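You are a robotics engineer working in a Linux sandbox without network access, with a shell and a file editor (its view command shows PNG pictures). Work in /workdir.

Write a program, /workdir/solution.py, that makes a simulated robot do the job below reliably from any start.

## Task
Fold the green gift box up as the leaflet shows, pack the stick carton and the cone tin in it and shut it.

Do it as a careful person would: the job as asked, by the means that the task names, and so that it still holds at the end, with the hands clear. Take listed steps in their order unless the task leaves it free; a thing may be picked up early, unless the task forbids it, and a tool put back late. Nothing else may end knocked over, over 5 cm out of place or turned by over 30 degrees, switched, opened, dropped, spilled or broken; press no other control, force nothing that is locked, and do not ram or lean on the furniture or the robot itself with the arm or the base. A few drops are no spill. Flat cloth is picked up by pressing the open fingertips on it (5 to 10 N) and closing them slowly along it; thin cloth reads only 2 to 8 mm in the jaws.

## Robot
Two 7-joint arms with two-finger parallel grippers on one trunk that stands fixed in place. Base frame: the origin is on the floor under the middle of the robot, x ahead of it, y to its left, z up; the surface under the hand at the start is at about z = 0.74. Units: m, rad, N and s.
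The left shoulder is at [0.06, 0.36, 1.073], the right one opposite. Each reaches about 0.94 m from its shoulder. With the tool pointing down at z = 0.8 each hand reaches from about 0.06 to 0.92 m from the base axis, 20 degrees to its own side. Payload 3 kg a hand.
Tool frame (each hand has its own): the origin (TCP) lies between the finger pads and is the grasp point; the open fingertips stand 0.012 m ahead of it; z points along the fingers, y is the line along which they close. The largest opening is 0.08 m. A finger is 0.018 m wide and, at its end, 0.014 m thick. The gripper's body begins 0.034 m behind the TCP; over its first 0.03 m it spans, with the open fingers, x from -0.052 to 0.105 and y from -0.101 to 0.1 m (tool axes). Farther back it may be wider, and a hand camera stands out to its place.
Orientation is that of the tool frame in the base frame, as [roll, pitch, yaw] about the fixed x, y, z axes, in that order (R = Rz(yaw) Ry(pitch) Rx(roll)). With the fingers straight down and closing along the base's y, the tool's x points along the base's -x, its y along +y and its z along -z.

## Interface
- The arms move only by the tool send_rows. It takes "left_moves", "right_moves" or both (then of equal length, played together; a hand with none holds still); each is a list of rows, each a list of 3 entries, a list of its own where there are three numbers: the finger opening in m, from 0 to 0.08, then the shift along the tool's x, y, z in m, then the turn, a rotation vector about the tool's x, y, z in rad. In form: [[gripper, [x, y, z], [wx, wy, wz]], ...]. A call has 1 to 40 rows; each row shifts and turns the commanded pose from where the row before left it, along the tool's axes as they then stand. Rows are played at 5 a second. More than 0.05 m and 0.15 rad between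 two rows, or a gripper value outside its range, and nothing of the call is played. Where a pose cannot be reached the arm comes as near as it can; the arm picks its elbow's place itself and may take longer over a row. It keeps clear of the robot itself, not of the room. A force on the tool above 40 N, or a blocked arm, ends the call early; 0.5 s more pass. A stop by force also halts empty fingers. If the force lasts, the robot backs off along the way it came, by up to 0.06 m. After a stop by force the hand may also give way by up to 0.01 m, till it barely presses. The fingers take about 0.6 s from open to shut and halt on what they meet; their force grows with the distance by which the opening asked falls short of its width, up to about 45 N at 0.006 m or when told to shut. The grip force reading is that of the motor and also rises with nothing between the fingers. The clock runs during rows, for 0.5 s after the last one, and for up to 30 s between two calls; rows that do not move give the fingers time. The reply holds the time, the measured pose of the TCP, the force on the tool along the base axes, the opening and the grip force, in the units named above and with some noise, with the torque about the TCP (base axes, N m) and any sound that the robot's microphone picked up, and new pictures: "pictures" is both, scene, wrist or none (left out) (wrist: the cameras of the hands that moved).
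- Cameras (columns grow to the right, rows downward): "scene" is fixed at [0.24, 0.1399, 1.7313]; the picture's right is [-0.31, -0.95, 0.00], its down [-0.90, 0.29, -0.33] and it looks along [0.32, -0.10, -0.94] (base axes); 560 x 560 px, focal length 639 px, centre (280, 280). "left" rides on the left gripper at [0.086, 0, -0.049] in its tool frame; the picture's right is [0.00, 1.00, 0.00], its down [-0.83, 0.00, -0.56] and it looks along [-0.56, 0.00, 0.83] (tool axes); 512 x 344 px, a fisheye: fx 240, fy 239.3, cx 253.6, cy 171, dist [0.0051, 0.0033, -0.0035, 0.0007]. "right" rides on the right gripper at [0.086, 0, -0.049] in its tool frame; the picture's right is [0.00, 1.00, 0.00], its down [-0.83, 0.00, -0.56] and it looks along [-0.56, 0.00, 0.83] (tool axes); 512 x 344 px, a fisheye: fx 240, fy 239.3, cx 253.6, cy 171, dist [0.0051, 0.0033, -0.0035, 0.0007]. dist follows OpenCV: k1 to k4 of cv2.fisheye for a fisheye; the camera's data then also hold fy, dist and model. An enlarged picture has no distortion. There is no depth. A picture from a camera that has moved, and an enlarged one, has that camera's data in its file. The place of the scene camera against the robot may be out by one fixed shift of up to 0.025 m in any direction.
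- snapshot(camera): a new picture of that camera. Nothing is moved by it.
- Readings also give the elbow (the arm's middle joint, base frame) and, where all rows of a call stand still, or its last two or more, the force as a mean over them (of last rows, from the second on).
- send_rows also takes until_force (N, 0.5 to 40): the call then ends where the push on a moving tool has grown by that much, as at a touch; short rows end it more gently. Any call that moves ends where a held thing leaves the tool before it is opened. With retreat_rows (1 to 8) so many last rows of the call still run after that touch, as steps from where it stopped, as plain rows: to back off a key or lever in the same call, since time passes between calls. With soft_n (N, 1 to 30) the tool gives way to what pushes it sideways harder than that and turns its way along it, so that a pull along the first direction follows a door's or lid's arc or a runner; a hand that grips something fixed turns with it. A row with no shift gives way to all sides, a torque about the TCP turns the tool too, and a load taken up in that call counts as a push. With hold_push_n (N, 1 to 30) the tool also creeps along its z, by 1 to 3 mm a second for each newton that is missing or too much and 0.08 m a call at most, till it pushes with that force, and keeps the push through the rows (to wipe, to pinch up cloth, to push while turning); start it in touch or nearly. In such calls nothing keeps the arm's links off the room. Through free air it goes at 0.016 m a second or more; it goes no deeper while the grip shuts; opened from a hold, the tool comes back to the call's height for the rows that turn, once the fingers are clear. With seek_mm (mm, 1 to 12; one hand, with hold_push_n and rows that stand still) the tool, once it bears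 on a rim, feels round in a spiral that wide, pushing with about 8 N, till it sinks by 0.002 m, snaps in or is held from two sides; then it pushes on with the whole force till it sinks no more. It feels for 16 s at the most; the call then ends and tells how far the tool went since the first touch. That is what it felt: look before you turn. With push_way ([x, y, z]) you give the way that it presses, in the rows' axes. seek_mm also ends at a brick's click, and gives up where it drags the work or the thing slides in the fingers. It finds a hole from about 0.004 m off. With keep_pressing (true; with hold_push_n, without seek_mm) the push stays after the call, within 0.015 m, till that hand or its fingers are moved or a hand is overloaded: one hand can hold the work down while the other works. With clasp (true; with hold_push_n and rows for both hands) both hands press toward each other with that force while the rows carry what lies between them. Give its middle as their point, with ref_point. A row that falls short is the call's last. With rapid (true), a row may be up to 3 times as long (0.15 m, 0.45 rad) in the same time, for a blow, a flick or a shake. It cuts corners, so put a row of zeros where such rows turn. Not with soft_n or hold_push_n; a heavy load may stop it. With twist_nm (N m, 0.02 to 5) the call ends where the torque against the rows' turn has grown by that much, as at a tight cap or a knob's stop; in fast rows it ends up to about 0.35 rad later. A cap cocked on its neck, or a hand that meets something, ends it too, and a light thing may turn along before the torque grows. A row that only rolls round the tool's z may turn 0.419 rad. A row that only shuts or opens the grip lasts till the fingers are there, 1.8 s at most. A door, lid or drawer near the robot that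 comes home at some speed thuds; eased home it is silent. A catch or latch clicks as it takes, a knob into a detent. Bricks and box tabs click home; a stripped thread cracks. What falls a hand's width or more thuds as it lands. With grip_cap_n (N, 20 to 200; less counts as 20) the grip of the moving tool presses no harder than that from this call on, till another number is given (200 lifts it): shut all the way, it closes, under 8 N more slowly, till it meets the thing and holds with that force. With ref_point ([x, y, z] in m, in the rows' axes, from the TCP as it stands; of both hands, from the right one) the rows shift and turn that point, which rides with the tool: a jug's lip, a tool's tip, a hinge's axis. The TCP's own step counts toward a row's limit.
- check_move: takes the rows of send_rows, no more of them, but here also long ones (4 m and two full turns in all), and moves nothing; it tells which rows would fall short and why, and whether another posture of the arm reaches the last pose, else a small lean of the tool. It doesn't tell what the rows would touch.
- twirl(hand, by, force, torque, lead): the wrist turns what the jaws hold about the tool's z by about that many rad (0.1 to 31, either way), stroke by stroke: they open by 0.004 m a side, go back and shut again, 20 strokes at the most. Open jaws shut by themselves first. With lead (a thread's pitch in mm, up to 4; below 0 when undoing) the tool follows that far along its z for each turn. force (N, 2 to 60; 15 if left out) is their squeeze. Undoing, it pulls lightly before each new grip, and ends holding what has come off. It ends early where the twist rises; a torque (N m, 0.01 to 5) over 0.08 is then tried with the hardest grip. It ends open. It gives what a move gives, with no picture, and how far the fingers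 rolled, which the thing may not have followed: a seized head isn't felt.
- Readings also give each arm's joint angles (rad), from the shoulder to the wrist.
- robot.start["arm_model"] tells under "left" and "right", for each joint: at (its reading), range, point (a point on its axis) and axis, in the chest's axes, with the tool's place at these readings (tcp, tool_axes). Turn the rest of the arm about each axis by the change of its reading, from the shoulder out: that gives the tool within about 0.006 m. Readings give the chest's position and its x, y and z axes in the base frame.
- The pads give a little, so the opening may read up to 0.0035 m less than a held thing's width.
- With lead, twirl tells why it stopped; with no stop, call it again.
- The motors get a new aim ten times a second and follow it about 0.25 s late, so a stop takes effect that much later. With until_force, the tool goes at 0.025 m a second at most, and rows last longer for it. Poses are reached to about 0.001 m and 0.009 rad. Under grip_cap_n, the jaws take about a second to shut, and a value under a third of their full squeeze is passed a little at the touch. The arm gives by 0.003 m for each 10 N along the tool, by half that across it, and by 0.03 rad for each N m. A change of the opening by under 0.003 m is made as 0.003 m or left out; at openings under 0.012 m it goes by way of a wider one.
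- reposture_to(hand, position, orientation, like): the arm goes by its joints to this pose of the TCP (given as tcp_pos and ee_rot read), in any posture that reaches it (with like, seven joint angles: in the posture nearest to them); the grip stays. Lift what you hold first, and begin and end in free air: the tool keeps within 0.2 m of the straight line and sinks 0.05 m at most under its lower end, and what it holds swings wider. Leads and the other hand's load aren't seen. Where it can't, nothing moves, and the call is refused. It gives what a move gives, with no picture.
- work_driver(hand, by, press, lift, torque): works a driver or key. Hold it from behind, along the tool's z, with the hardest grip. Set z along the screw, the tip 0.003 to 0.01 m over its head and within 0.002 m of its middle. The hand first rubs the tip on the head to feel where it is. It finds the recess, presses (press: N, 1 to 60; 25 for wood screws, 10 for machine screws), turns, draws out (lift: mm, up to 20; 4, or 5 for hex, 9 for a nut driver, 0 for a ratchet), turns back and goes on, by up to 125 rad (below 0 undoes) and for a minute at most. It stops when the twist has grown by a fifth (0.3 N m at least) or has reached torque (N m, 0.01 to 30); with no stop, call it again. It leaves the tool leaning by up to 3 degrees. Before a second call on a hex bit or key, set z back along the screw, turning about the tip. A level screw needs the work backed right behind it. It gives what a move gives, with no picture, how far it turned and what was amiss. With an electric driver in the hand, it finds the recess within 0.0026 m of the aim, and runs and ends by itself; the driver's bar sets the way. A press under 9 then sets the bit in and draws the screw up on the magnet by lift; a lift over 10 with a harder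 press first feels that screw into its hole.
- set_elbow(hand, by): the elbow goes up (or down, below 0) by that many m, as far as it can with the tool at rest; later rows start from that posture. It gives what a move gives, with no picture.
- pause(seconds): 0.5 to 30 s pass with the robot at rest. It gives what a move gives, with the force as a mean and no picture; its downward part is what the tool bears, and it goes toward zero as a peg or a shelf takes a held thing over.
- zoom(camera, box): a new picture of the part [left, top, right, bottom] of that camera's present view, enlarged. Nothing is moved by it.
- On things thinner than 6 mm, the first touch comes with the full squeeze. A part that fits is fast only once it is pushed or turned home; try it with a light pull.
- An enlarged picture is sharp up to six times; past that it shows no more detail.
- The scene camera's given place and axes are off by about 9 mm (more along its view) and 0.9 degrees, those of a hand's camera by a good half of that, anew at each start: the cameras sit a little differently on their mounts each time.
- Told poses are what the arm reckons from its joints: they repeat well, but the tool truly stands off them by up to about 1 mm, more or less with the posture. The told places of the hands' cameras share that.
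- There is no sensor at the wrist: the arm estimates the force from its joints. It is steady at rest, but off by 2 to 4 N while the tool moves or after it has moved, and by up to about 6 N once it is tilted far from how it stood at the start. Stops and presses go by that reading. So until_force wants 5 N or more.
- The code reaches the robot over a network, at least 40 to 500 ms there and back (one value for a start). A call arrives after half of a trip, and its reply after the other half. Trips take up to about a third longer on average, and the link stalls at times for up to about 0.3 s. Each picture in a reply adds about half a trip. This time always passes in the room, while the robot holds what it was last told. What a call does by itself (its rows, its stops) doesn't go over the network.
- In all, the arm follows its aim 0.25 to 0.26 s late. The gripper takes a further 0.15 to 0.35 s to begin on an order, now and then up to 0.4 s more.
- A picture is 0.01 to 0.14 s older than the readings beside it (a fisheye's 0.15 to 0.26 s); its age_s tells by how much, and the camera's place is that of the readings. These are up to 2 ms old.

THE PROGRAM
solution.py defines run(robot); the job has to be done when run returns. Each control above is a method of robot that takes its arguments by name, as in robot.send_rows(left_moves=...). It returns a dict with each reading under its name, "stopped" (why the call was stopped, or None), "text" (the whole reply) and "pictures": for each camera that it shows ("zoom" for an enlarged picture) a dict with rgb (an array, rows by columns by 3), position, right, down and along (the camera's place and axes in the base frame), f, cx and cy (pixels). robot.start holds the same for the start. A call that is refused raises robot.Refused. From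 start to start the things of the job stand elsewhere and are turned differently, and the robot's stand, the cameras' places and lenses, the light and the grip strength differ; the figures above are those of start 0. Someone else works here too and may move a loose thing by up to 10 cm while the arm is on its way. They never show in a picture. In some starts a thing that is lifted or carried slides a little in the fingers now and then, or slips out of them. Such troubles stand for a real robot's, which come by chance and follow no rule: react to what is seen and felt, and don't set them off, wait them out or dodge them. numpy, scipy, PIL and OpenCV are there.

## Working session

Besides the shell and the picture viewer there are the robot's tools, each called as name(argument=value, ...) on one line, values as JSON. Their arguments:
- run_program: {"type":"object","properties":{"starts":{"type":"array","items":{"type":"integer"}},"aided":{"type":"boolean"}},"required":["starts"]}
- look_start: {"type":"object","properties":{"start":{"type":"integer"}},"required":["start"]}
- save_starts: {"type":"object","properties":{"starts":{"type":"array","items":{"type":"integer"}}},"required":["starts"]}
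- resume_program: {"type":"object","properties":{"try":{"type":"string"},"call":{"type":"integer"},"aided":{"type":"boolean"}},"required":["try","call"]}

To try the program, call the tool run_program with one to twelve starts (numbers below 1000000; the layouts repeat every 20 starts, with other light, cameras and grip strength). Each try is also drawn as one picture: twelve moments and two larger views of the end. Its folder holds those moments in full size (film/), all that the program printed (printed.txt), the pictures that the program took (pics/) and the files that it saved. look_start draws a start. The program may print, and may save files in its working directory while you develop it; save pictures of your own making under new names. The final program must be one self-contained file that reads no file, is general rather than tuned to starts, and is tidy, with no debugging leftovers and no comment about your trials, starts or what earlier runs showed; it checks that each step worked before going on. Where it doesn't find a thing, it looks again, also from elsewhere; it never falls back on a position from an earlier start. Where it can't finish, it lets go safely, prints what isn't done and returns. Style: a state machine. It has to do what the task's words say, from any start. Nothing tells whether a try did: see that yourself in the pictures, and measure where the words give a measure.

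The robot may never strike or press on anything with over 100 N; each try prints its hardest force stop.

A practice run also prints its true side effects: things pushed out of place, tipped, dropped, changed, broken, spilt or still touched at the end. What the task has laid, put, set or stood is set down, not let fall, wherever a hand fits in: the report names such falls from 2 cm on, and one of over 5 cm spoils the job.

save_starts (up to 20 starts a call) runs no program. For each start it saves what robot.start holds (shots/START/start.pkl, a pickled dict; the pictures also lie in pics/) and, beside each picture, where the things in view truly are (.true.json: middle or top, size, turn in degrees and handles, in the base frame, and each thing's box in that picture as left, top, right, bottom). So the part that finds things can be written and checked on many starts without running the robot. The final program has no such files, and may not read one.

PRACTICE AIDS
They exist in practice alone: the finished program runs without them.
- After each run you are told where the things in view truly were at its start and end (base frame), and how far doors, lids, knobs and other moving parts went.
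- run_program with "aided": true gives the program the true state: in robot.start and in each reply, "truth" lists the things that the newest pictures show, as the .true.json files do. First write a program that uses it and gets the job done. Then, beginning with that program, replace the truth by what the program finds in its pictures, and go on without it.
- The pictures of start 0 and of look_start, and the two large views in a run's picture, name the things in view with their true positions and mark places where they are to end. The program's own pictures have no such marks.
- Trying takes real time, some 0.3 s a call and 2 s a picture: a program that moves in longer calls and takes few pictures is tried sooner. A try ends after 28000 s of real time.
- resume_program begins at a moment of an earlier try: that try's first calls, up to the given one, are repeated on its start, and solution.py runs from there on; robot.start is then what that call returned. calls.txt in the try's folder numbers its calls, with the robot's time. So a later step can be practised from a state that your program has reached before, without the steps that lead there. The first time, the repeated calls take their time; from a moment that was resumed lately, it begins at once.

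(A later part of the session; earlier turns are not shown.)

```bash
cd /workdir && cat runs/093_start0/log.txt | cut -c1-260; echo; cat runs/093_start19/log.txt | cut -c1-260
```

```text
== survey #0 0s
== align #12 17s
  desk [ 294.  -633.   786.   -82.5] card [414.2 -53.1 -81.8] {'stick carton': (array([606., 275.]), 76), 'cone tin': (array([ 668., -216.]), 27)} [ 4.4  0.5  1.6 -0.4  0.4 -0.8 -1.1 -1.1 -0.2] [-3.6 -1.6  4.2 -0.3  0.3 -0.6  1.1  1.1  0.1]
  look #25 44s ag 0.97 at [415.4 -54.5 -81.8] cpu 0.2 err [1.9 1.2] 0.8 
  look #30 54s ag 0.96 at [383.9 -29.  -88.7] cpu 0.2 err [1.6 1. ] 0.8 
== crease #32 59s
  look #34 59s ag 0.99 at [382.8 -27.6 -88.8] cpu 0.2 err [ 0.3 -0.2] 0.7 
  look #38 66s ag 0.92 at [382.4 -25.5 -88.5] cpu 0.3 err [-1.9 -0.4] 1.0 
  look #41 71s ag 0.97 at [380.4 -26.6 -88.5] cpu 0.1 err [-0.8 -2.4] 1.0 
  look #49 86s ag 0.89 at [380.2 -27.  -88.5] cpu 0.7 err [-1.2 -0.4] 1.0 pitch=16/16
== front wall #49 86s
  look #52 88s ag 0.85 at [378.4 -25.2 -88.2] cpu 0.2 err [-3.  -2.1] 1.3 
  look #55 93s ag 0.92 at [378.  -27.2 -88.6] cpu 0.1 err [-0.8 -2.6] 1.2 
  NOTE #64 112s send_rows stopped in row 12 (right hand): the force on the tool passed its limit at 40 N (the readings are from after the stop); the commanded pose is now the measured one
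  look #69 142s ag 0.76 at [385.8 -25.5 -88.1] cpu 1.2 err [ 0.3 -2.5] 0.9 front=16/15 lfe=0/-32 rfe=0/-33
  at front:1402 > require:961
  #73 true {'front': 15.5, 'pitch': 14.3, 'x': 388.3, 'y': -25.8, 'yaw': -88.9} {'stick carton': [688.0, 353.0, 9.0], 'cone tin': [666.0, -220.0, 9.0]}
front wall: the front stands at 15 degrees
  look #81 161s ag 0.83 at [388.1 -26.  -88.4] cpu 1.3 err [ 0.3 -0.2] 0.5 front=16/14 lfe=0/-32 rfe=0/-32
== front wall #84 165s
  look #88 171s LOST [0.39, 0.38] lfe=0/0 rfe=0/0
  look #91 176s ag 0.93 at [385.2 -25.4 -87.9] cpu 0.1 err [-0.4 -2.8] 1.0 
  look #101 215s ag 0.94 at [384.6 -25.9 -87.9] cpu 1.3 err [-0.2 -2.2] 1.1 front=91/91
== back wall #102 219s
  look #107 226s ag 0.96 at [388.1 -27.4 -88.1] cpu 0.3 err [1.3 1.3] 1.0 
  look #111 230s ag 0.94 at [387.5 -26.7 -88.5] cpu 0.3 err [0.7 0.8] 0.6 
  look #122 269s ag 0.89 at [383.  -25.8 -89.2] cpu 1.3 err [-0.2 -0. ] 0.8 back=nan/85
== right ears #122 269s
  look #124 269s ag 0.88 at [383.  -25.7 -89.2] cpu 0.3 err [-0.3  0. ] 0.8 
  look #129 281s ag 0.88 at [481.8  60.8 -89. ] cpu 0.1 err [0.2 0.4] 0.8 
  look #143 318s ag 0.91 at [481.4  61.  -89. ] cpu 2.2 err [-0.3 -0.3] 0.8 rfe=82/65 rbe=72/70
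== left ears #143 318s
  look #145 318s ag 0.93 at [481.5  60.9 -89. ] cpu 0.4 err [-0.2 -0.2] 0.8 rfe=82/66
  look #149 328s ag 0.93 at [479.1  61.7 -88.1] cpu 0.2 err [ 0.3 -0.5] 0.6 rfe=82/66
  look #161 362s ag 0.92 at [479.   61.4 -88. ] cpu 2.0 err [-0.4 -0.3] 0.7 lfe=83/77 lbe=72/71 rfe=82/67
== left side #161 362s
  look #163 362s ag 0.91 at [479.1  61.4 -88. ] cpu 0.2 err [-0.4 -0.2] 0.7 lfe=83/78 rfe=82/67
  look #167 373s ag 0.93 at [476.2  59.5 -87.3] cpu 0.2 err [ 0.4 -1.1] 0.7 rfe=82/67
  NOTE #173 401s send_rows heard: click, click
  look #181 413s ag 0.94 at [476.2  59.6 -86.9] cpu 0.3 err [-0.6 -0.1] 0.7 rfe=82/66
== right side #181 413s
  look #183 413s ag 0.93 at [476.3  59.5 -87. ] cpu 0.2 err [-0.5 -0. ] 0.6 rfe=82/67
  look #187 422s ag 0.94 at [477.6  59.5 -86.2] cpu 0.1 err [-1.4  1. ] 0.8 
  NOTE #193 448s send_rows heard: click, click
  look #200 460s ag 0.95 at [477.2  59.4 -86. ] cpu 0.3 err [-0.4  0.2] 0.8 
== tin #200 460s
  look #212 481s ag 0.95 at [477.3  59.6 -85.9] cpu 0.2 err [-0.6  0.3] 0.9 
== carton #212 481s
  look #223 503s ag 0.95 at [480.   59.8 -84.8] cpu 0.3 err [-0.8  0. ] 0.5 
== inspection #223 503s
  look #225 506s ag 1.00 at [477.4  60.  -84.3] cpu 0.1 err [-1.5 -2.5] 1.0 
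  look #229 513s ag 0.99 at [482.8  60.6 -84.9] cpu 0.1 err [-1.5  3. ] 0.4 
  packed cone tin [ 45.8 -25.3] 78 true (array([ 44.7, -22.8,  12. ]), 55)
  NOTE #232 521s send_rows stopped in row 17 (right hand): the force on the tool passed its limit at 40 N (the readings are from after the stop); the commanded pose is now the measured one
  at inspect:1596 > <genexpr>:1596 > _straighten:1820 > straighten:1611 > move:714
  #235 true {'front': 89.3, 'ri': 90.2, 'rfe': 89.5, 'rt': 89.1, 'ro': 89.5, 'back': 89.3, 'li': 90.5, 'lt': 88.9, 'lo': 89.5, 'x': 480.4, 'y': 58.8, 'yaw': -85.5} {'stick carton': [501.0, 61.0, 12.0], 'cone tin': [464.0, 14.0, 12.0]}
inspection: a hand met something
  look #240 528s ag 0.95 at [480.3  59.  -84.7] cpu 0.2 err [-0.1  0. ] 0.8 
== inspection #241 529s
  look #243 532s ag 1.00 at [477.3  58.3 -84.4] cpu 0.1 err [ 0.2 -3.1] 1.1 
  look #247 538s ag 0.99 at [483.3  60.7 -85. ] cpu 0.1 err [-1.7  3. ] 0.5 
  packed cone tin [ 48.7 -27.4] 85 true (array([ 44.9, -23.3,  12. ]), 55)
== inspection #252 553s
  look #254 556s ag 1.00 at [484.5  61.  -84.2] cpu 0.1 err [-1.2 -2.6] 0.9 
  look #258 562s ag 0.99 at [489.9  62.8 -84.8] cpu 0.1 err [-2.6  3. ] 0.4 
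  packed cone tin [ 48.6 -26. ] 79 true (array([ 45. , -22.2,  12. ]), 55)
== inspection #263 577s
  look #265 580s ag 1.00 at [491.2  62.5 -84.1] cpu 0.2 err [-1.7 -2.6] 1.0 
  look #269 587s ag 0.99 at [497.1  63.4 -84.6] cpu 0.2 err [-2.1  3.2] 0.5 
  packed cone tin [ 48.3 -26.6] 85 true (array([ 45.5, -22.4,  12. ]), 55)
  NOTE #272 595s send_rows stopped in row 17 (right hand): the force on the tool passed its limit at 40 N (the readings are from after the stop); the commanded pose is now the measured one
  at inspect:1596 > <genexpr>:1596 > _straighten:1820 > straighten:1611 > move:714
  #275 true {'front': 89.4, 'ri': 90.0, 'rt': 89.3, 'ro': 89.5, 'back': 89.4, 'li': 90.5, 'lfe': 89.5, 'lt': 88.8, 'lo': 89.5, 'rfe': 89.5, 'x': 494.0, 'y': 61.0, 'yaw': -85.2} {'stick carton': [515.0, 63.0, 12.0], 'cone tin': [479.0, 16.0, 12.0]}
inspection: a hand met something
  look #281 604s ag 0.95 at [494.   61.6 -84.4] cpu 0.3 err [-0.6  0.1] 0.7 
== inspection #282 605s
  look #284 608s ag 1.00 at [491.4  60.4 -84.2] cpu 0.2 err [ 0.3 -2.5] 0.9 
  look #288 615s ag 1.00 at [497.2  63.2 -84.8] cpu 0.2 err [-1.9  3.3] 0.3 
== right wing #290 618s
  look #294 625s ag 0.97 at [496.7  63.8 -84.4] cpu 0.3 err [-2.7  1.5] 0.6 
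  look #303 648s ag 0.96 at [496.4  61.  -83.5] cpu 1.4 err [-0.3 -0.6] 0.7 rw=94/94
== left wing #303 648s
  look #307 657s ag 0.98 at [496.4  57.4 -82.5] cpu 0.2 err [2.2 0.3] 0.9 
  look #317 681s ag 0.97 at [496.1  60.4 -82.7] cpu 1.0 err [-0.4  0.2] 1.0 lw=96/91
== tuck flap #317 681s
  look #329 719s ag 0.95 at [497.6  61.2 -82.1] cpu 0.9 err [-0.2 -0.2] 0.7 tuck=42/48 lw=96/92
== lid #329 719s
  NOTE #331 730s send_rows stopped in row 28 (right hand): the held thing left the tool; the commanded pose is now the measured one
  look #338 747s ag 0.96 at [491.3  60.4 -81.2] cpu 1.0 err [-0.3  0.3] 0.8 lid=91/86 lw=96/92 rw=94/97
  at shut:1686 > check:1224 > require:961
  #341 true {'rt': 89.3, 'lt': 88.8, 'ro': 89.5, 'lo': 89.5, 'ri': 90.0, 'li': 90.6, 'lw': 96.0, 'lid': 90.8, 'tuck': 88.8, 'front': 89.2, 'back': 91.2, 'x': 491.0, 'y': 60.0, 'yaw': -82.0} {}
lid: the lid stands at 86 degrees
  look #345 750s ag 0.96 at [490.9  60.5 -81.2] cpu 1.1 err [-0.5  0. ] 0.8 lid=91/85 rw=94/97
== lid #346 752s
  look #355 778s ag 0.96 at [490.9  60.6 -81.2] cpu 1.0 err [-0.4 -0. ] 0.8 lid=91/86 rw=94/98
  at shut:1686 > check:1224 > require:961
  #358 true {'rt': 89.3, 'lt': 88.8, 'ro': 89.5, 'lo': 89.5, 'ri': 90.0, 'li': 90.6, 'lid': 91.2, 'front': 89.2, 'tuck': 88.4, 'back': 91.2, 'x': 491.0, 'y': 60.2, 'yaw': -82.0} {}
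lid: the lid stands at 86 degrees
  look #362 782s ag 0.96 at [490.9  60.5 -81.2] cpu 1.2 err [-0.3 -0.1] 0.8 lid=91/85
== lid #363 784s
  look #372 810s ag 0.96 at [491.   60.8 -81.2] cpu 1.2 err [-0.4  0.1] 1.0 lid=91/86
  at shut:1686 > check:1224 > require:961
  #375 true {'rt': 89.3, 'lt': 88.8, 'ro': 89.5, 'lo': 89.5, 'ri': 90.0, 'li': 90.6, 'lid': 91.2, 'front': 89.2, 'tuck': 88.4, 'back': 91.2, 'x': 491.0, 'y': 60.4, 'yaw': -82.1} {}
lid: the lid stands at 86 degrees
Not done: lid
END

== survey #0 0s
== align #12 19s
  desk [ 249. -735.  714. -192.] card [ 400.6 -112.2  -91.4] {'stick carton': (array([491., 245.]), -62), 'cone tin': (array([ 500., -444.]), -90)} [ -2.8  -3.8 -16.5  -0.    0.1  -0.3  -0.5   0.5  -0. ] [ 7.3  5.2  0.7 -0.1 -0.   0.1  0.5 -0.5  0.1]
  look #25 44s ag 0.96 at [ 400.5 -112.3  -91.4] cpu 0.2 err [0.4 0.6] 0.1 
  look #30 54s ag 0.95 at [396.8 -55.1 -87.4] cpu 0.2 err [-0.3  0.9] 0.0 
== align #31 58s
  look #34 61s ag 0.95 at [396.4 -55.9 -87.3] cpu 0.2 err [0.5 0.5] 0.1 
  look #39 70s ag 0.96 at [394.  -40.2 -88. ] cpu 0.2 err [0.3 1.3] 0.2 
== align #41 74s
  look #44 77s ag 0.95 at [393.9 -40.8 -87.9] cpu 0.2 err [0.9 1.3] 0.2 
  look #49 86s ag 0.96 at [391.5 -31.5 -88. ] cpu 0.3 err [0.3 1.1] 0.1 
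== crease #51 91s
  look #53 91s ag 0.99 at [390.7 -32.  -88. ] cpu 0.3 err [0.6 0.3] 0.1 
  look #57 99s ag 0.93 at [389.9 -30.7 -87.9] cpu 0.3 err [-0.5 -0.5] 0.2 
  look #60 104s ag 0.97 at [388.  -31.7 -87.8] cpu 0.1 err [ 0.2 -1.8] 0.3 
  look #68 120s ag 0.89 at [388.9 -32.3 -87.8] cpu 0.6 err [0.1 1.1] 0.1 pitch=16/16
== front wall #68 120s
  look #71 122s ag 0.88 at [388.  -32.  -87.7] cpu 0.2 err [-0.3  0.2] 0.2 
  look #74 127s ag 0.93 at [387.5 -32.3 -87.6] cpu 0.1 err [-0.5 -0.3] 0.3 
  look #87 173s ag 0.97 at [387.4 -32.  -87.9] cpu 1.5 err [-1.1 -1.2] 0.2 front=92/92
== back wall #88 176s
  look #93 184s ag 1.00 at [389.2 -33.6 -87.8] cpu 0.2 err [0.5 1.1] 0.1 
  look #97 188s ag 0.96 at [389.7 -33.1 -88.3] cpu 0.2 err [-0.2  1. ] 0.3 
  look #107 226s ag 0.83 at [385.7 -33.9 -88.9] cpu 1.8 err [0.6 0.3] 0.3 back=nan/85
== right ears #107 226s
  look #109 226s ag 0.84 at [385.9 -33.6 -89. ] cpu 0.3 err [0.3 0.6] 0.3 
  look #114 238s ag 0.88 at [475.3  60.8 -89.4] cpu 0.1 err [-0.   0.5] 0.1 
  look #128 275s ag 0.92 at [475.5  60.4 -89.4] cpu 2.4 err [0.2 0.5] 0.0 rfe=85/68 rbe=75/74
== left ears #128 275s
  look #130 275s ag 0.93 at [475.5  60.4 -89.4] cpu 0.3 err [0.3 0.5] 0.1 rfe=85/68
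  look #134 285s ag 0.95 at [476.1  60.7 -89.1] cpu 0.2 err [0.3 0.5] 0.0 rfe=85/68
  look #147 324s ag 0.94 at [475.8  61.  -89.3] cpu 2.0 err [-0.   0.2] -0.1 lfe=84/59 lbe=76/75 rfe=85/67
== left side #147 324s
  look #149 324s ag 0.93 at [475.9  60.8 -89.2] cpu 0.2 err [0.2 0.2] -0.0 lfe=84/59 rfe=85/67
  look #153 334s ag 0.93 at [475.4  60.9 -89.4] cpu 0.1 err [ 0.1 -0.2] -0.2 lfe=84/59 rfe=85/67
  NOTE #159 362s send_rows heard: click, click
  look #167 374s ag 0.94 at [474.1  59.9 -89. ] cpu 0.2 err [0.4 0.4] 0.2 rfe=85/67
== right side #167 374s
  look #169 374s ag 0.95 at [474.1  59.9 -89. ] cpu 0.2 err [0.4 0.4] 0.2 rfe=85/67
  look #173 383s ag 0.96 at [475.1  60.6 -88.8] cpu 0.2 err [-0.6  0.8] 0.1 
  NOTE #180 413s send_rows heard: click, click
  look #188 426s ag 0.93 at [475.6  60.6 -88.6] cpu 0.2 err [0.1 0.5] 0.3 
== tin #188 426s
  at pack_tin:1554 > pick:1144
  #223 true {'lt': 89.4, 'rt': 88.0, 'lo': 89.5, 'ro': 89.5, 'lfe': 89.5, 'li': 89.9, 'ri': 91.3, 'front': 89.3, 'back': 89.6, 'x': 475.2, 'y': 60.8, 'yaw': -89.0} {'stick carton': [608.0, 353.0, 9.0], 'cone tin': [500.0, -445.0, 9.0]}
tin: the cone tin was not seen clearly
  look #227 474s ag 0.95 at [475.4  60.6 -88.6] cpu 0.3 err [0.2 0.2] 0.4 
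== inspection #228 476s
  look #230 478s ag 0.99 at [477.4  58.3 -88.8] cpu 0.2 err [2.5 2.1] 0.2 
  look #234 486s ag 0.96 at [476.9  62.8 -88.9] cpu 0.2 err [-1.8  1.6] -0.0 
== tin #236 490s
  at pack_tin:1554 > pick:1144
  #275 true {'rt': 88.0, 'lt': 89.4, 'ro': 89.5, 'lo': 89.5, 'ri': 91.3, 'li': 89.9, 'lfe': 89.5, 'front': 89.3, 'back': 89.6, 'x': 475.2, 'y': 60.8, 'yaw': -89.0} {'stick carton': [608.0, 353.0, 9.0], 'cone tin': [500.0, -445.0, 9.0]}
tin: the cone tin was not seen clearly
  look #279 550s ag 0.95 at [475.4  60.6 -88.7] cpu 0.3 err [0.2 0.2] 0.3 
== inspection #280 551s
  look #282 554s ag 1.00 at [476.4  60.4 -88.7] cpu 0.1 err [0.4 1.2] 0.3 
  look #286 560s ag 0.97 at [477.1  62.7 -88.9] cpu 0.1 err [-1.7  1.9] -0.1 
== tin #288 564s
  at pack_tin:1554 > pick:1144
  #327 true {'rt': 88.0, 'lt': 89.4, 'ro': 89.5, 'lo': 89.5, 'ri': 91.3, 'li': 89.9, 'lfe': 89.5, 'front': 89.3, 'back': 89.6, 'x': 475.2, 'y': 60.8, 'yaw': -89.0} {'stick carton': [608.0, 353.0, 9.0], 'cone tin': [500.0, -445.0, 9.0]}
tin: the cone tin was not seen clearly
  look #331 618s ag 0.96 at [475.5  60.6 -88.7] cpu 0.3 err [0.2 0.3] 0.2 
== inspection #332 620s
  look #334 622s ag 0.99 at [476.2  58.9 -88.8] cpu 0.1 err [1.9 1. ] 0.2 
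  look #338 629s ag 0.96 at [475.6  61.6 -88.8] cpu 0.2 err [-0.7  0.3] 0.0 
== tin #340 632s
  at pack_tin:1554 > pick:1144
  #380 true {'lt': 89.4, 'rt': 88.0, 'lo': 89.5, 'ro': 89.5, 'ri': 91.3, 'lfe': 89.5, 'li': 89.9, 'front': 89.3, 'back': 89.6, 'x': 475.2, 'y': 60.8, 'yaw': -89.0} {'stick carton': [608.0, 353.0, 9.0], 'cone tin': [500.0, -445.0, 9.0]}
tin: the cone tin was not seen clearly
  look #384 691s ag 0.95 at [475.5  60.4 -88.7] cpu 0.3 err [0.4 0.3] 0.3 
== inspection #385 693s
  look #387 695s ag 1.00 at [476.7  59.2 -88.9] cpu 0.2 err [1.7 1.5] 0.1 
  look #391 702s ag 0.96 at [478.   61.7 -89. ] cpu 0.1 err [-0.7  2.7] -0.1 
== tin #393 706s
  at pack_tin:1554 > pick:1144
  #432 true {'rt': 88.0, 'lt': 89.4, 'ro': 89.5, 'lo': 89.5, 'ri': 91.3, 'li': 89.9, 'lfe': 89.5, 'front': 89.3, 'back': 89.6, 'x': 475.2, 'y': 60.8, 'yaw': -89.0} {'stick carton': [608.0, 353.0, 9.0], 'cone tin': [500.0, -445.0, 9.0]}
tin: the cone tin was not seen clearly
  look #436 758s ag 0.95 at [475.5  60.6 -88.7] cpu 0.3 err [0.2 0.3] 0.3 
== inspection #437 760s
  look #439 762s ag 0.99 at [476.8  58.8 -88.7] cpu 0.2 err [2.  1.6] 0.2 
  look #443 769s ag 0.96 at [477.3  62.1 -88.9] cpu 0.1 err [-1.1  2. ] -0.1 
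Not done: tin, carton, inspection, right wing, left wing, tuck flap, lid
END
```

View /workdir/runs/093_start0/film.png

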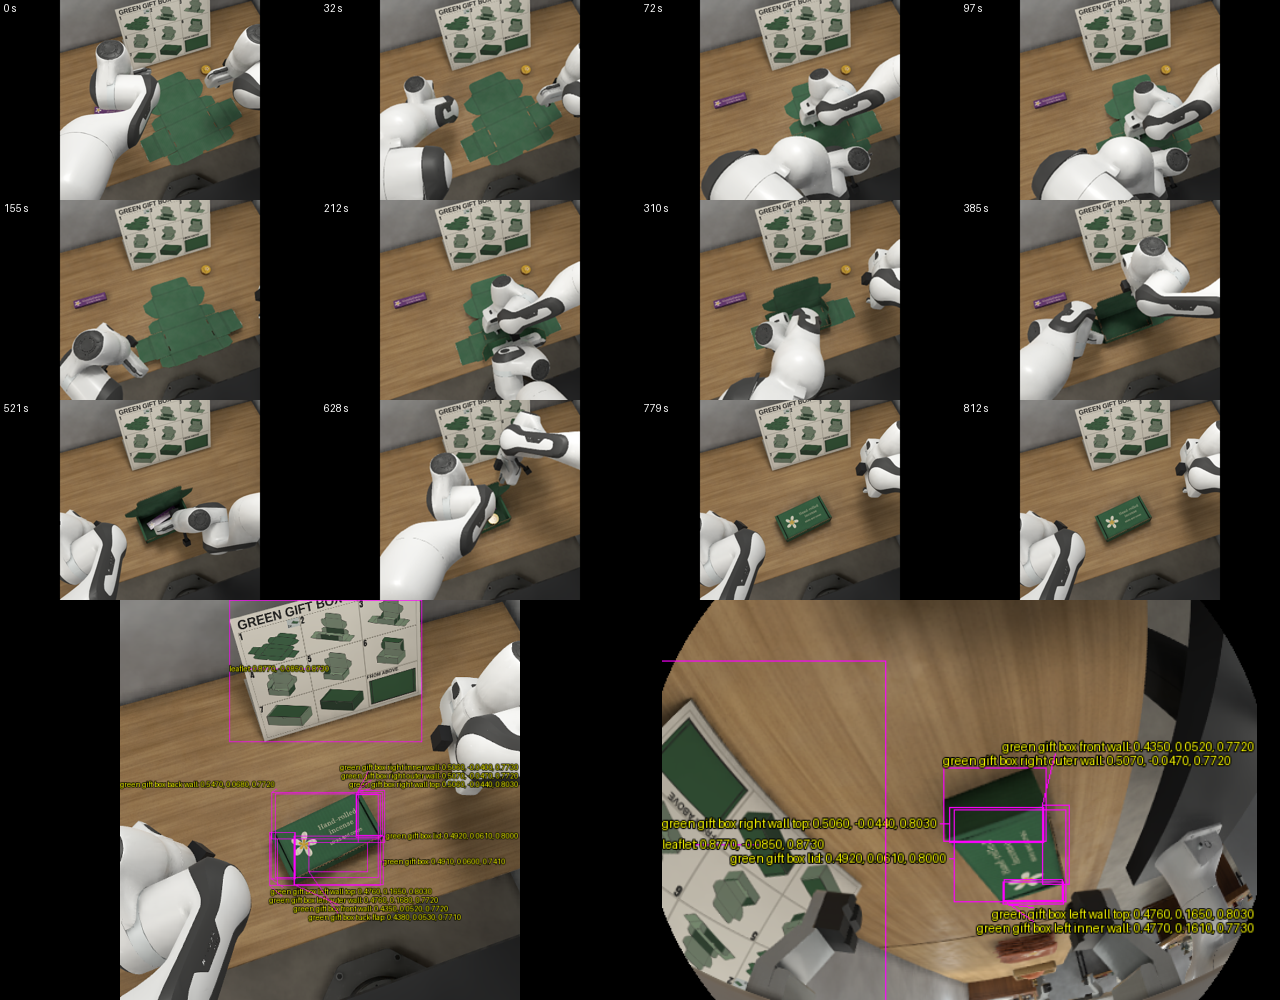

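```bash
cd /workdir && cat src/p2b_things.py && ls runs/093_start19/pics | sed -n 1,200p | grep -v json | tr '\n' ' ' | cut -c1-2500; grep -n "pick\|search" runs/093_start19/moves.txt | head -24 | cut -c1-230
```

```text
CELL = 3
GRID = np.dstack([*np.mgrid[99:1100:CELL, -801:800:CELL], np.zeros((334, 534))]).astype(float)

Item = namedtuple("Item", "name length width")
CARTON, TIN = Item("stick carton", 150.0, 36.0), Item("cone tin", 50.0, 50.0)
ITEM_HEIGHT = 18.0
Sighting = namedtuple("Sighting", "frame whole distance")
Desk = namedtuple("Desk", "edge end foot middle bare")


def top_view(view, state, height):
    """A picture laid out on the table's grid, and the cells that it shows."""
    points = GRID + (0, 0, height)
    pixels = view.project(state, points)
    image = cv2.remap(cv2.GaussianBlur(view.rgb, (0, 0), 0.7), pixels.astype(np.float32), None, cv2.INTER_LINEAR)
    shown = view.inside(pixels) & (np.linalg.norm(points - view.origin, axis=2) < 3.2 * view.origin[2])
    hidden = view.hidden(state, points[::2, ::2].reshape(-1, 3)).reshape(points[::2, ::2].shape[:2])
    return image + 1, shown & ~np.kron(hidden, np.ones((2, 2), bool)) & (image.max(axis=2) > 14)


def grown(mask, radius):
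    """A mask of the grid made wider by a radius, or narrower by a negative one."""
    if radius < 0:
        return ~grown(~mask, -radius)
    return cv2.distanceTransform((~mask).astype(np.uint8), cv2.DIST_L2, 5) <= radius / CELL


def footprint(frame, low, high):
    """The cells under a rectangle given in a frame's axes."""
    local = frame.local(GRID)[..., :2]
    return ((local >= low) & (local <= high)).all(axis=2)


def under_card(frame):
    """The cells under the flat card."""
    return panel_at(frame.local(GRID).reshape(-1, 3)[:, :2]).reshape(GRID.shape[:2]) >= 0


def under_item(item, frame):
    half = vec(item.length, item.width) / 2
    return footprint(frame, -half, half)


def colour_shares(image, shown):
    """How much warmer and yellower each cell is than the wood in the view."""
    r, g, b = cv2.split(image)
    warm, yellow = (r - b) / (r + b), (g - b) / (g + b)
    wood = shown & (r > 1.05 * g) & (g > b)
    if wood.sum() < 200:
        return warm - 0.35, yellow - 0.22
    wood &= warm >= np.percentile(warm[wood], 50)
    return warm - np.median(warm[wood]), yellow - np.median(yellow[wood])


def silhouette(item, frame, eye):
    """An item's corners in its own axes, as an eye sees them on the plane of its middle."""
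    if item is TIN:
        outline = cs(np.arange(0, 360, 15)).T * item.width / 2
    else:
        outline = vec((1, 1), (1, -1), (-1, -1), (-1, 1)) * (item.length, item.width) / 2
    eye = frame.local(eye)
    return np.vstack([eye[:2] + (outline - eye[:2]) * (eye[2] - ITEM_HEIGHT / 2) / (eye[2] - z)
                      for z in (0, ITEM_HEIGHT)])


def sight_item(view, state, item, region, floor=0.0):
    """Where a view shows an item within a region of the grid, or None."""
    image, shown = top_view(view, state, floor + ITEM_HEIGHT / 2)
    r, g, b = cv2.split(image)
    if item is CARTON:
        seeds = (b > 1.25 * g) & (r > 1.1 * g) & (b > 0.85 * r)
        body = ((b - g) / (r + g + b) > -0.03) & (r > 0.95 * g) & grown(seeds & shown, 20)
    else:
        yellow = colour_shares(image, shown)[1]
        seeds, body = (yellow > 0.2) & (r > g), (yellow > 0.12) & (r > g)
    body = cv2.morphologyEx((body & shown & region).astype(np.uint8), cv2.MORPH_CLOSE, np.ones((3, 3)))
    count, labels = cv2.connectedComponents(body)
    votes = np.bincount(labels[seeds & shown], minlength=count + 1)[1:]
    if votes.max() * CELL ** 2 < 350:
        return None
    blob = labels == 1 + np.argmax(votes)
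    centre, size, yaw = cv2.minAreaRect(GRID[blob][:, :2].astype(np.float32))
    frame = Frame(*centre, wrap(yaw + 90 * (size[1] > size[0]), 180))
    seen, expected = frame.local(GRID[blob])[:, :2], silhouette(item, frame, view.camera(state)[0] - (0, 0, floor))
    excess = np.ptp(seen, axis=0) + CELL - np.ptp(expected, axis=0)
    if excess.max() > 30:
        return None
    shift = (seen.max(axis=0) + seen.min(axis=0) - expected.max(axis=0) - expected.min(axis=0)) / 2
    whole = abs(excess).max() < 11 and not (grown(blob, 5) & ~shown).any()
    return Sighting(Frame(*frame.world(*shift, 0)[:2], frame.yaw), whole, np.linalg.norm(frame.o - view.origin))


def best_sighting(views, state, item, region, floor=0.0):
    sightings = [s for s in (sight_item(v, state, item, region, floor) for v in views) if s]
    return min(sightings, key=lambda s: (not s.whole, s.distance), default=None)


def map_desk(views, state):
    """The table's front edge and right end, the leaflet's foot and middle, and the bare wood."""
    seen, wood, pale = np.zeros((3, *GRID.shape[:2]))
    for view in views:
        image, shown = top_view(view, state, 0)
        warm = colour_shares(image, shown)[0]
        r, g, b = cv2.split(image)
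        plain = shown & ((g - np.maximum(r, b)) / (g + 12) < GREEN / 2)
        seen += shown
        wood += plain & (warm > -0.14)
        pale += plain & (warm < -0.18)
    card = grown(under_card(frame_of(state)), 12)
    bare, other = (wood > 0.5 * seen) & ~card, (pale > 0.5 * seen) & ~card
    xs, ys = GRID[:, 0, 0], GRID[0, :, 1]

    def step_up(mask, span, columns, depth):
        """The x within a span at which a mask sets in most clearly, and how clearly."""
        rows = mask[:, columns].sum(axis=1)
        rise = [rows[i:i + depth].mean() - rows[i - depth:i].mean() if span[0] < x < span[1] else 0
                for i, x in enumerate(xs)]
        return xs[np.argmax(rise)], max(rise) * CELL

    edge, width = step_up(1.0 * bare - other, (140, 480), abs(ys) < 450, 6)
    if width < 250:
        raise Trouble("the table's edge was not seen")
    foot, width = step_up(1.0 * other - bare, (edge + 350, min(edge + 580, 1050)), abs(ys) < 380, 4)
    strip = other[(xs > foot) & (xs < foot + 15)].any(axis=0) & (abs(ys) < 420)
    if width < 200 or not strip.any():
        raise Trouble("the leaflet was not seen")
    middle, depth = np.mean(np.percentile(ys[strip], (2, 98))), (xs > edge + 20) & (xs < foot)
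    beyond = (other[depth].sum(axis=0) > np.maximum(2 * bare[depth].sum(axis=0), 15)) & (ys < middle - 450)
    bare = grown(grown(bare | card, 9), -9)
    return Desk(edge, ys[beyond].max() if beyond.any() else middle - 600, foot, middle, bare)


000_left.png 000_right.png 000_scene.png 002_left.png 003_right.png 006_left.png 007_right.png 009_left.png 010_right.png 013_left.png 014_right.png 017_left.png 026_left.png 030_left.png 031_right.png 036_left.png 037_right.png 041_left.png 042_right.png 047_left.png 048_right.png 053_left.png 054_right.png 059_left.png 060_right.png 064_left.png 065_right.png 069_left.png 070_right.png 073_left.png 082_left.png 083_right.png 085_left.png 086_right.png 090_left.png 106_left.png 107_right.png 113_left.png 114_right.png 117_left.png 118_right.png 130_left.png 131_right.png 132_left.png 133_right.png 139_right.png 154_left.png 155_right.png 156_left.png 157_right.png 162_left.png 176_left.png 177_right.png 178_left.png 179_right.png 184_left.png 199_left.png 200_right.png 201_left.png 202_right.png 206_right.png 222_left.png 223_right.png 225_right.png 227_right.png 231_left.png 232_right.png 235_right.png 237_right.png 240_left.png 241_right.png 244_right.png 246_right.png 250_left.png 251_right.png 254_right.png 256_right.png 258_scene.png 259_left.png 260_right.png 263_left.png 264_right.png 267_left.png 271_right.png 275_left.png 276_right.png 280_right.png 282_right.png 285_left.png 286_right.png 289_right.png 291_right.png 294_left.png 295_right.png 299_right.png 301_right.png 304_left.png 305_right.png 308_right.png 310_right.png 
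5:#13 27s pick:1133 l [491. 245.  86.] e[-0.8 -0.3 -1. ] F[ 0.  1. -2.] w80.0 j[ 0.5  0.2 -0.2  2.6  0.1  0.4 -0.9] r [ 407. -292.  202.] e[-0.2  0.2  0.1] F[-2. -0. -0.] w80.0 j[ 0.1 -0.3  0.   2.7  0.1  0.9  0.1]
6:#15 28s pick:1146 l [493. 244.  37.] e[-0.6 -0.5 -0.6] F[-1.  1. -2.] w80.0 j[ 0.4  0.4 -0.1  2.5  0.2  0.2 -1. ] r [ 407. -292.  202.] e[-0.1  0.6  0.1] F[-1. -0.  0.] w80.0 j[ 0.1 -0.3  0.   2.7  0.1  0.9  0.1]
7:#16 29s pick:1147 l [493. 244.  21.] e[-0.7 -0.1 -0.5] F[ 0. -0. -1.] w80.0 j[ 0.4  0.4 -0.1  2.5  0.2  0.2 -1. ] r [ 407. -292.  202.] e[-0.   0.5  0.1] F[-0. -0. -0.] w80.0 j[ 0.1 -0.3  0.   2.7  0.1  0.9  0.1]
8:#17 32s pick:1148 l [493. 244.  21.] e[-0.5 -0.1 -0.5] F[ 0. -0. -1.] w35.0 j[ 0.4  0.4 -0.1  2.5  0.2  0.2 -1. ] r [ 407. -292.  202.] e[-0.   0.5  0.1] F[-0. -0. -0.] w80.0 j[ 0.1 -0.3  0.   2.7  0.1  0.9  0.1]
112:#189 429s pick:1133 l [460. 313. 222.] e[ 0.6 -0.7 -0.3] F[-0.  2. -1.] w79.7 j[ 0.1 -0.3  0.   2.7  0.3  0.7 -1.3] r [ 501. -444.   86.] e[-0.1 -0.1  0.1] F[-1. -1. -0.] w80.0 j[ 0.   0.2 -0.2  2.6  0.1  0.4 -1.1]
113:#191 431s pick:1139 l [460. 313. 222.] e[ 1.1 -1.  -0.5] F[-0.  1. -1.] w79.7 j[ 0.1 -0.3  0.   2.7  0.3  0.7 -1.3] r [ 501. -444.  191.] e[ 0.6 -0.3 -0.1] F[-1. -1. -1.] w80.0 j[ 0.  -0.1 -0.2  2.6 -0.   0.7 -1. ]
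115:#194 437s search_item:1088 l [402. 250. 302.] e[-0.1  0.  -0. ] F[ 0.  1. -1.] w79.7 j[-0.1 -0.5  0.4  2.6  0.2  1.2  0.1] r [ 402. -190.  302.] e[-0.1 -0.3 -0.2] F[-1. -1. -1.] w80.0 j[ 0.2 -0.4  0.2  2.5  0.2  1.2  0.3]
117:#198 442s pick:1133 l [459. 313. 222.] e[ 0.2  0.2 -0.1] F[-2.  2. -1.] w79.7 j[ 0.1 -0.3  0.   2.7  0.3  0.7 -1.3] r [ 502. -445.   86.] e[-0.6  0.1 -0.2] F[-1. -2. -0.] w80.0 j[ 0.   0.2 -0.2  2.6  0.1  0.4 -1.1]
118:#200 444s pick:1139 l [459. 313. 222.] e[ 0.5  0.2 -0.3] F[-1.  0. -2.] w79.7 j[ 0.1 -0.3  0.   2.7  0.3  0.7 -1.3] r [ 502. -445.  191.] e[-0.1 -0.  -0.8] F[-0. -2. -1.] w80.0 j[ 0.  -0.1 -0.2  2.6 -0.   0.6 -1. ]
120:#203 450s search_item:1088 l [402. 250. 302.] e[-0.1  0.4  0.2] F[ 2.  0. -3.] w79.7 j[-0.1 -0.5  0.3  2.6  0.2  1.2  0.1] r [ 402. -190.  302.] e[ 0.  -0.9  1. ] F[-0. -1. -1.] w80.0 j[ 0.2 -0.4  0.2  2.5  0.2  1.2  0.3]
122:#207 456s pick:1133 l [459. 313. 222.] e[ 0.4  0.2 -0.2] F[ 0.  1. -1.] w79.7 j[ 0.1 -0.3 -0.   2.7  0.3  0.7 -1.3] r [ 502. -444.   86.] e[-0.7 -0.4  0. ] F[-1. -1. -0.] w80.0 j[ 0.   0.2 -0.2  2.6  0.1  0.4 -1.1]
123:#209 458s pick:1139 l [459. 313. 222.] e[ 0.7  0.1 -0.4] F[-1.  0. -1.] w79.7 j[ 0.1 -0.3 -0.   2.7  0.3  0.7 -1.3] r [ 502. -444.  191.] e[-0.6 -0.3  0.3] F[-1. -1. -1.] w80.0 j[ 0.1 -0.1 -0.2  2.6 -0.   0.7 -1. ]
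125:#212 462s search_item:1088 l [402. 250. 302.] e[ 0.8  0.2 -0.6] F[-1. -1. -2.] w79.7 j[-0.1 -0.5  0.4  2.6  0.2  1.2  0.1] r [ 402. -190.  302.] e[ 0.2 -0.3 -0. ] F[-0. -1. -1.] w80.0 j[ 0.3 -0.4  0.2  2.5  0.1  1.2  0.3]
127:#216 468s pick:1133 l [459. 313. 222.] e[-0.6 -0.2  0.3] F[-0.  1. -1.] w79.7 j[ 0.1 -0.3 -0.   2.7  0.3  0.7 -1.3] r [ 502. -445.   86.] e[-1.4 -0.6  0.3] F[-2. -1. -0.] w80.0 j[ 0.1  0.2 -0.2  2.6  0.2  0.4 -1.1]
128:#218 470s pick:1139 l [459. 313. 222.] e[-0.2 -0.3  0.1] F[-0.  1. -2.] w79.7 j[ 0.1 -0.3 -0.   2.7  0.3  0.7 -1.3] r [ 502. -445.  191.] e[-0.1 -0.1  0.5] F[-0. -0. -1.] w80.0 j[ 0.1 -0.1 -0.3  2.6 -0.   0.7 -1. ]
139:#237 494s search_item:1088 l [402. 251. 302.] e[ 0.8 -1.   0.2] F[-2. -1. -2.] w79.7 j[-0.1 -0.5  0.4  2.6  0.2  1.2  0.1] r [ 402. -189.  302.] e[0.9 0.1 0.7] F[-2.  1. -1.] w80.0 j[ 0.3 -0.4  0.2  2.5  0.1  1.2  0.3]
141:#241 500s pick:1133 l [462. 315. 222.] e[ 0.5 -1.  -0.4] F[-1. -0. -2.] w79.7 j[ 0.1 -0.3 -0.   2.7  0.3  0.7 -1.3] r [ 502. -445.   86.] e[-1.  -0.2  0.3] F[-0. -0. -0.] w80.0 j[ 0.1  0.2 -0.2  2.6  0.2  0.4 -1.1]
142:#243 502s pick:1139 l [462. 315. 222.] e[ 0.6 -0.7 -0. ] F[-2. -1. -2.] w79.7 j[ 0.1 -0.3 -0.   2.7  0.3  0.7 -1.3] r [ 502. -445.  191.] e[ 0.4  0.5 -0.2] F[-0. -1.  0.] w80.0 j[ 0.1 -0.1 -0.3  2.5 -0.   0.7 -1. ]
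144:#246 508s search_item:1088 l [402. 251. 302.] e[ 0.7 -0.2  0.1] F[ 1.  1. -3.] w79.7 j[-0.1 -0.5  0.4  2.6  0.2  1.2  0.1] r [ 402. -189.  302.] e[ 0.  -0.4  0.3] F[-1. -1. -1.] w80.0 j[ 0.3 -0.4  0.1  2.5  0.1  1.2  0.4]
146:#250 514s pick:1133 l [462. 315. 222.] e[ 0.5 -0.8 -0. ] F[-0.  2. -2.] w79.7 j[ 0.1 -0.3 -0.   2.7  0.3  0.7 -1.3] r [ 502. -445.   86.] e[-0.3 -0.2  0.8] F[-1.  0.  0.] w80.0 j[ 0.1  0.2 -0.3  2.6  0.2  0.4 -1.1]
147:#252 516s pick:1139 l [462. 315. 222.] e[ 1.1 -1.3 -0.3] F[ 0.  1. -2.] w79.7 j[ 0.1 -0.3 -0.   2.7  0.3  0.7 -1.3] r [ 502. -445.  191.] e[-1.   0.1  0.9] F[ 0. -2. -1.] w80.0 j[ 0.2 -0.1 -0.3  2.6 -0.   0.7 -0.9]
149:#255 521s search_item:1088 l [402. 251. 302.] e[ 0.6 -0.8  0.3] F[-0.  0. -2.] w79.7 j[-0.1 -0.5  0.4  2.6  0.2  1.2  0.1] r [ 402. -189.  302.] e[-0.7  0.2  0.3] F[-2. -1. -1.] w80.0 j[ 0.3 -0.4  0.1  2.5  0.1  1.2  0.4]
151:#259 527s pick:1133 l [462. 315. 222.] e[-0.  -0.1  0.6] F[ 0.  0. -1.] w79.7 j[ 0.1 -0.3 -0.   2.7  0.3  0.7 -1.3] r [ 502. -445.   86.] e[-1.  -0.4  0.4] F[-1. -1.  0.] w80.0 j[ 0.2  0.2 -0.3  2.6  0.2  0.4 -1.1]
152:#261 530s pick:1139 l [462. 315. 222.] e[ 0.1 -0.3  0.5] F[ 1.  1. -1.] w79.7 j[ 0.1 -0.3 -0.   2.7  0.3  0.7 -1.3] r [ 502. -445.  191.] e[0.2 0.3 0.3] F[-1. -1. -1.] w80.0 j[ 0.2 -0.1 -0.4  2.5 -0.   0.7 -0.9]
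```

```bash
cd /workdir && cat src/p2_vision.py
```

```text
# ---------------------------------------------------------------- seeing

def hand_blocks(gap):
    """Blocks that cover a hand, as low and high corners in its tool axes."""
    h = gap / 2
    blocks = [((-23, -104, -160), (23, 104, -31)), ((-55, -55, -290), (55, 55, -43))]
    for y0, y1, z0, z1 in ((h - 2, h + 17, -10, 14), (h, h + 28, -34, -6)):
        blocks += [((-13, y0, z0), (13, y1, z1)), ((-13, -y1, z0), (13, -y0, z1))]
    return np.array(blocks, float)


class View:
    """One picture, with its camera and the hands as they stood."""

    def __init__(self, picture, side, hands):
        self.side, self.hands = side, hands
        self.rgb = picture["rgb"].astype(np.float32)
        self.origin = 1000 * np.asarray(picture["position"], float) - TABLE
        axes = np.column_stack([picture[k] for k in ("right", "down", "along")])
        self.axes = Rotation.from_matrix(axes).as_matrix()
        self.focal = vec(picture["f"], picture.get("fy", picture["f"]))
        self.centre = vec(picture["cx"], picture["cy"])
        self.dist = picture["dist"] if picture.get("model") == "fisheye" else None
        r, g, b = cv2.split(cv2.GaussianBlur(self.rgb, (0, 0), 0.7))
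        self.lit = np.maximum(np.maximum(r, g), b) > 14
        self.greenness = (g - np.maximum(r, b)) / (g + 12)
        self.green = g - 0.75 * r - 0.25 * b

    def camera(self, state):
        """The camera's place and axes, with the errors of its mount and of its arm taken out."""
        error = vec(*(state.get((self.side, i), 0.0) for i in range(9)))
        return self.origin + self.axes @ error[:3] + error[6:], self.axes @ turn(*error[3:6])

    def _bend(self, theta):
        if self.dist is None:
            return np.tan(np.minimum(theta, 1.5))
        return theta * (1 + sum(k * theta ** (2 * i + 2) for i, k in enumerate(self.dist)))

    def project(self, state, points):
        origin, axes = self.camera(state)
        q = (points - origin) @ axes
        off_axis = np.hypot(q[..., 0], q[..., 1]) + 1e-9
        scale = self._bend(np.arctan2(off_axis, q[..., 2])) / off_axis
        return self.centre + self.focal * q[..., :2] * scale[..., None]

    def rays(self, state, pixels):
        m = (pixels - self.centre) / self.focal
        radius = np.hypot(m[:, 0], m[:, 1]) + 1e-9
        table = np.linspace(0, 1.5, 600)
        theta = ramp(radius, self._bend(table), table)
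        return np.c_[m * (np.sin(theta) / radius)[:, None], np.cos(theta)] @ self.camera(state)[1].T

    def inside(self, pixels, margin=3):
        ok = ((pixels >= margin) & (pixels <= vec(*self.rgb.shape[1::-1]) - 1 - margin)).all(axis=-1)
        if self.dist is not None:
            ok &= np.linalg.norm((pixels - self.centre) / self.focal, axis=-1) < 1.04
        return ok

    def hidden(self, state, points):
        """Which points lie behind a hand."""
        origin, hidden = self.camera(state)[0], np.zeros(len(points), bool)
        for hand in self.hands.values():
            start, way = (origin - hand.p) @ hand.R, (points - origin) @ hand.R + 1e-9
            for block in hand_blocks(hand.gap):
                t = (block[:, None, :] - start) / way
                enter, leave = t.min(axis=0).max(axis=1), t.max(axis=0).min(axis=1)
                hidden |= (enter < leave) & (enter < 1) & (leave > 0)
        return hidden

    def sample(self, image, pixels):
        flat = pixels.reshape(-1, pixels.shape[-2], 2).astype(np.float32)
        return cv2.remap(image, flat, None, cv2.INTER_LINEAR).reshape(pixels.shape[:-1])

    def evidence(self, state):
        """An image with +1 for green card, -1 for anything else and 0 where nothing is known."""
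        h, w = self.lit.shape
        pixels = np.mgrid[0:w:4, 0:h:4].T.reshape(-1, 2) + 1.5
        far = self.camera(state)[0] + 900 * self.rays(state, pixels)
        known = (self.inside(pixels, 0) & ~self.hidden(state, far)).reshape(-(-h // 4), -1)
        known = cv2.resize(known.astype(np.float32), (w, h), interpolation=cv2.INTER_NEAREST)
        return np.where(self.greenness > GREEN, 1, -1).astype(np.float32) * known * self.lit


GREEN = 0.10


def card_distance(arranged, origin, rays):
    """How far each ray runs before it meets a face of the card."""
    nearest = np.full(len(rays), np.inf)
    for i, (R, t) in enumerate(zip(*arranged)):
        start, way = (origin - t) @ R, rays @ R
        reach = ((CARD if start[2] > CARD / 2 else 0) - start[2]) / (way[:, 2] + 1e-12)
        hit = (reach > 0) & (panel_at(start[:2] + reach[:, None] * way[:, :2]) == i)
        nearest = np.where(hit, np.minimum(nearest, reach), nearest)
    return nearest


Matches = namedtuple("Matches", "panels points pixels normals weights found")


def match_edges(view, state, reach):
    """Pairs the card's edges that should show in a view with the nearest end of the green."""
    arranged, origin = arrange(state), view.camera(state)[0]
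    upper = np.einsum("ni,ni->n", origin - arranged[1], arranged[0][:, :, 2]) > CARD / 2
    height = np.where(upper[EDGE_PANEL], CARD, 0.0)
    points, outward = np.c_[EDGE_XY, height], np.c_[EDGE_OUT, 0 * height]

    def pixels_of(shift):
        return view.project(state, place(arranged, EDGE_PANEL, points + shift))

    world, pixels = place(arranged, EDGE_PANEL, points), pixels_of(0)
    way = pixels_of(np.cross(outward, (0, 0, 1))) - pixels
    normals = unit(np.c_[way[:, 1], -way[:, 0]] + 1e-9)
    spread = np.sum((pixels - pixels_of(-10 * outward)) * normals, axis=1)
    normals *= np.sign(spread)[:, None]
    cut_face = np.sum((pixels_of(np.outer(CARD - 2 * height, (0, 0, 1))) - pixels) * normals, axis=1)
    distance = np.linalg.norm(world - origin, axis=1)
    usable = view.inside(pixels) & (abs(spread) > 2.0) & ~view.hidden(state, world)
    usable &= card_distance(arranged, origin, unit(world - origin)) > distance - 5
    beyond = np.minimum(*(card_distance(arranged, origin, view.rays(state, pixels + k * normals)) for k in (1.5, 4.0)))
    usable &= np.isinf(beyond) | (EDGE_CUT & (cut_face > 1.8) & (beyond > distance + 20))
    pixels, normals = pixels[usable], normals[usable]
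    if not len(pixels):
        return Matches(EDGE_PANEL[usable], points[usable], pixels, normals, np.zeros(0), np.zeros(0, bool))

    offsets = np.arange(-reach - 2, reach + 2.1, 0.5)
    line = pixels[:, None, :] + offsets[None, :, None] * normals[:, None, :]
    green, greenness = view.sample(view.green, line), view.sample(view.greenness, line)
    drop = green[:, 2:-6] - green[:, 6:-2]
    ends = (greenness[:, :-8] > GREEN) & (np.minimum(greenness[:, 6:-2], greenness[:, 8:]) < GREEN)
    ends &= view.inside(line[:, 8:], 1) & (drop > 1.5)
    ends[:, 1:-1] &= (drop[:, 1:-1] >= drop[:, :-2]) & (drop[:, 1:-1] >= drop[:, 2:])
    ends[:, [0, -1]] = False
    best = np.argmax(ends * drop / (1 + (2 * offsets[4:-4] / reach) ** 2), axis=1).clip(1, drop.shape[1] - 2)
    before, peak, after = (drop[np.arange(len(best)), best + k] for k in (-1, 0, 1))
    offset = offsets[4:-4][best] + (0.25 * (before - after) / (before - 2 * peak + after - 1e-6)).clip(-0.5, 0.5)
    blur = np.where(EDGE_CUT, 0.4, 1.2)[usable] * view.focal[0] / distance[usable]
    return Matches(EDGE_PANEL[usable], points[usable], pixels + offset[:, None] * normals, normals,
                   1 / np.hypot(0.5, blur), ends.any(axis=1))


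def misfit(view, state, arranged, matches):
    seen = view.project(state, place(arranged, matches.panels, matches.points))
    return np.sum((seen - matches.pixels) * matches.normals, axis=1) * matches.weights


def adjust(views, matches, state, prior, doubt, tolerance):
    """Moves the entries of the state named in `doubt` to suit the matched edges.

    `doubt` tells how far each may lie from the prior; misfits beyond the tolerance count little.
    """
    matches = [Matches(*(column[m.found] for column in m)) for m in matches]
    spread = vec(*doubt.values())
    x, expected = (vec(*(source.get(k, 0.0) for k in doubt)) for source in (state, prior))

    def errors(values):
        trial = {**state, **dict(zip(doubt, values))}
        arranged = arrange(trial)
        return np.concatenate([misfit(v, trial, arranged, m) for v, m in zip(views, matches)])

    for _ in range(2):
        error = errors(x)
        slope = np.array([errors(x + step) - error for step in 0.01 * np.eye(len(x))]).T / 0.01
        weight = 0.15 / (1 + (error / tolerance) ** 2) ** 2
        normal = slope.T @ (weight[:, None] * slope) + np.diag(spread ** -2)
        x = x - np.linalg.solve(normal, slope.T @ (weight * error) + (x - expected) / spread ** 2)
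    return {**state, **dict(zip(doubt, x))}


def fit_card(views, state, doubt, reaches=(12, 8, 5, 3, 3)):
    prior = state
    for reach in reaches:
        state = adjust(views, [match_edges(view, state, reach) for view in views], state, prior, doubt, 0.6 * reach)
    return state


def camera_doubt(sides, mount, arm=0.0):
    """How far cameras may be off: by shifts and turns on their mounts, and by shifts of their arms."""
    spreads = [mount] * 3 + [0.12 * mount] * 3 + [arm, arm, arm / 3]
    return {(s, i): spread for s in sides for i, spread in enumerate(spreads) if spread}


def calibrate(views, state):
    """Finds the flat card and the errors of the cameras' mounts from views taken all round it."""
    matches = []
    for view in views:
        own = fit_card([view], state, camera_doubt([view.side], 15), (16, 12, 9, 6, 4, 3))
        matches.append(match_edges(view, own, 3))
    doubt, prior = {"x": 50, "y": 50, "yaw": 20, **camera_doubt(NAME, 5, 1)}, {k: state[k] for k in ("x", "y", "yaw")}
    for tolerance in (100, 10, 4):
        state = adjust(views, matches, state, prior, doubt, tolerance)
    return state


def support(views, state, names=None):
    """How many edge points of these panels are seen where the state has them, and of how many."""
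    numbers = [i for i, name in enumerate(PANELS) if names is None or name in names]
    arranged, hits, count = arrange(state), 0, 0
    for view in views:
        matches = match_edges(view, state, 3)
        mine = np.isin(matches.panels, numbers)
        hits += np.sum(mine & matches.found & (abs(misfit(view, state, arranged, matches)) < 2.2))
        count += np.sum(mine)
    return hits, count


def agreement(views, state, names=None):
    hits, count = support(views, state, names)
    return hits / max(count, 12)


def search_card(views, state, span, yaw_span):
    """The place within reach of the state's at which the card covers the most green."""
    shape = place(arrange({**state, "x": 0, "y": 0, "yaw": 0}), FACE_PANEL, np.c_[FACE_XY, 0 * FACE_PANEL + 1.5])
    evidence = [cv2.blur(view.evidence(state), (5, 5)) for view in views]
    step, yaw_step = span / 14, min(7.5, yaw_span / 3)
    for count, yaw_count in ((14, round(yaw_span / yaw_step)), (4, 3), (4, 3)):
        spots = step * np.mgrid[-count:count + 1, -count:count + 1, 0:1].reshape(3, -1).T
        spots += (state["x"], state["y"], 0)
        yaws = state["yaw"] + yaw_step * np.arange(-yaw_count, yaw_count + 1)
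        scores = [sum(view.sample(image, view.project(state, spots[:, None] + shape @ turn(z=yaw).T)).sum(axis=1)
                      for view, image in zip(views, evidence)) for yaw in yaws]
        i, j = np.unravel_index(np.argmax(scores), np.shape(scores))
        state = {**state, "x": spots[j, 0], "y": spots[j, 1], "yaw": wrap(yaws[i])}
        step, yaw_step = step / 3, yaw_step / 2.5
    return state


def scan_fold(views, state, name, low, high):
    """The state with the angle, within a range, at which a panel's edges are borne out best."""
    carried = [name]
    for other, panel in PANELS.items():
        if panel.parent in carried or name == "pitch":
            carried.append(other)

    def folded(angle):
        curl = ramp(angle, (20, 47, 90), (0, 1, 1.8)) * vec(37, 62) if name.endswith("outer") else ()
        return {**state, name: angle, **dict(zip(carried[1:], curl))}

    def score(trial):
        hits, count = support(views, trial, carried)
        return hits - 0.4 * count

    return max(map(folded, np.arange(low, high + 1, 3.0 if len(carried) == 1 else 2.0)), key=score)


def follow_card(views, state, slack, scan):
    """The card's state in new views, also where the card has been pushed meanwhile."""
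    wobble = camera_doubt([view.side for view in views], 0.7, 0.7)
    doubt = {"x": 8, "y": 8, "yaw": 3, **slack, **wobble}
    for pushed in (False, True):
        trial = search_card(views, state, 140, 45) if pushed else state
        if scan:
            trial = fit_card(views, trial, doubt, (10, 6, 4))
            for name, (low, high) in scan.items():
                trial = scan_fold(views, trial, name, low, high)
        trial = fit_card(views, trial, doubt)
        if agreement(views, trial) > 0.6:
            return {**trial, **{key: state[key] for key in wobble}}
    raise Trouble("the box was not seen clearly")
```

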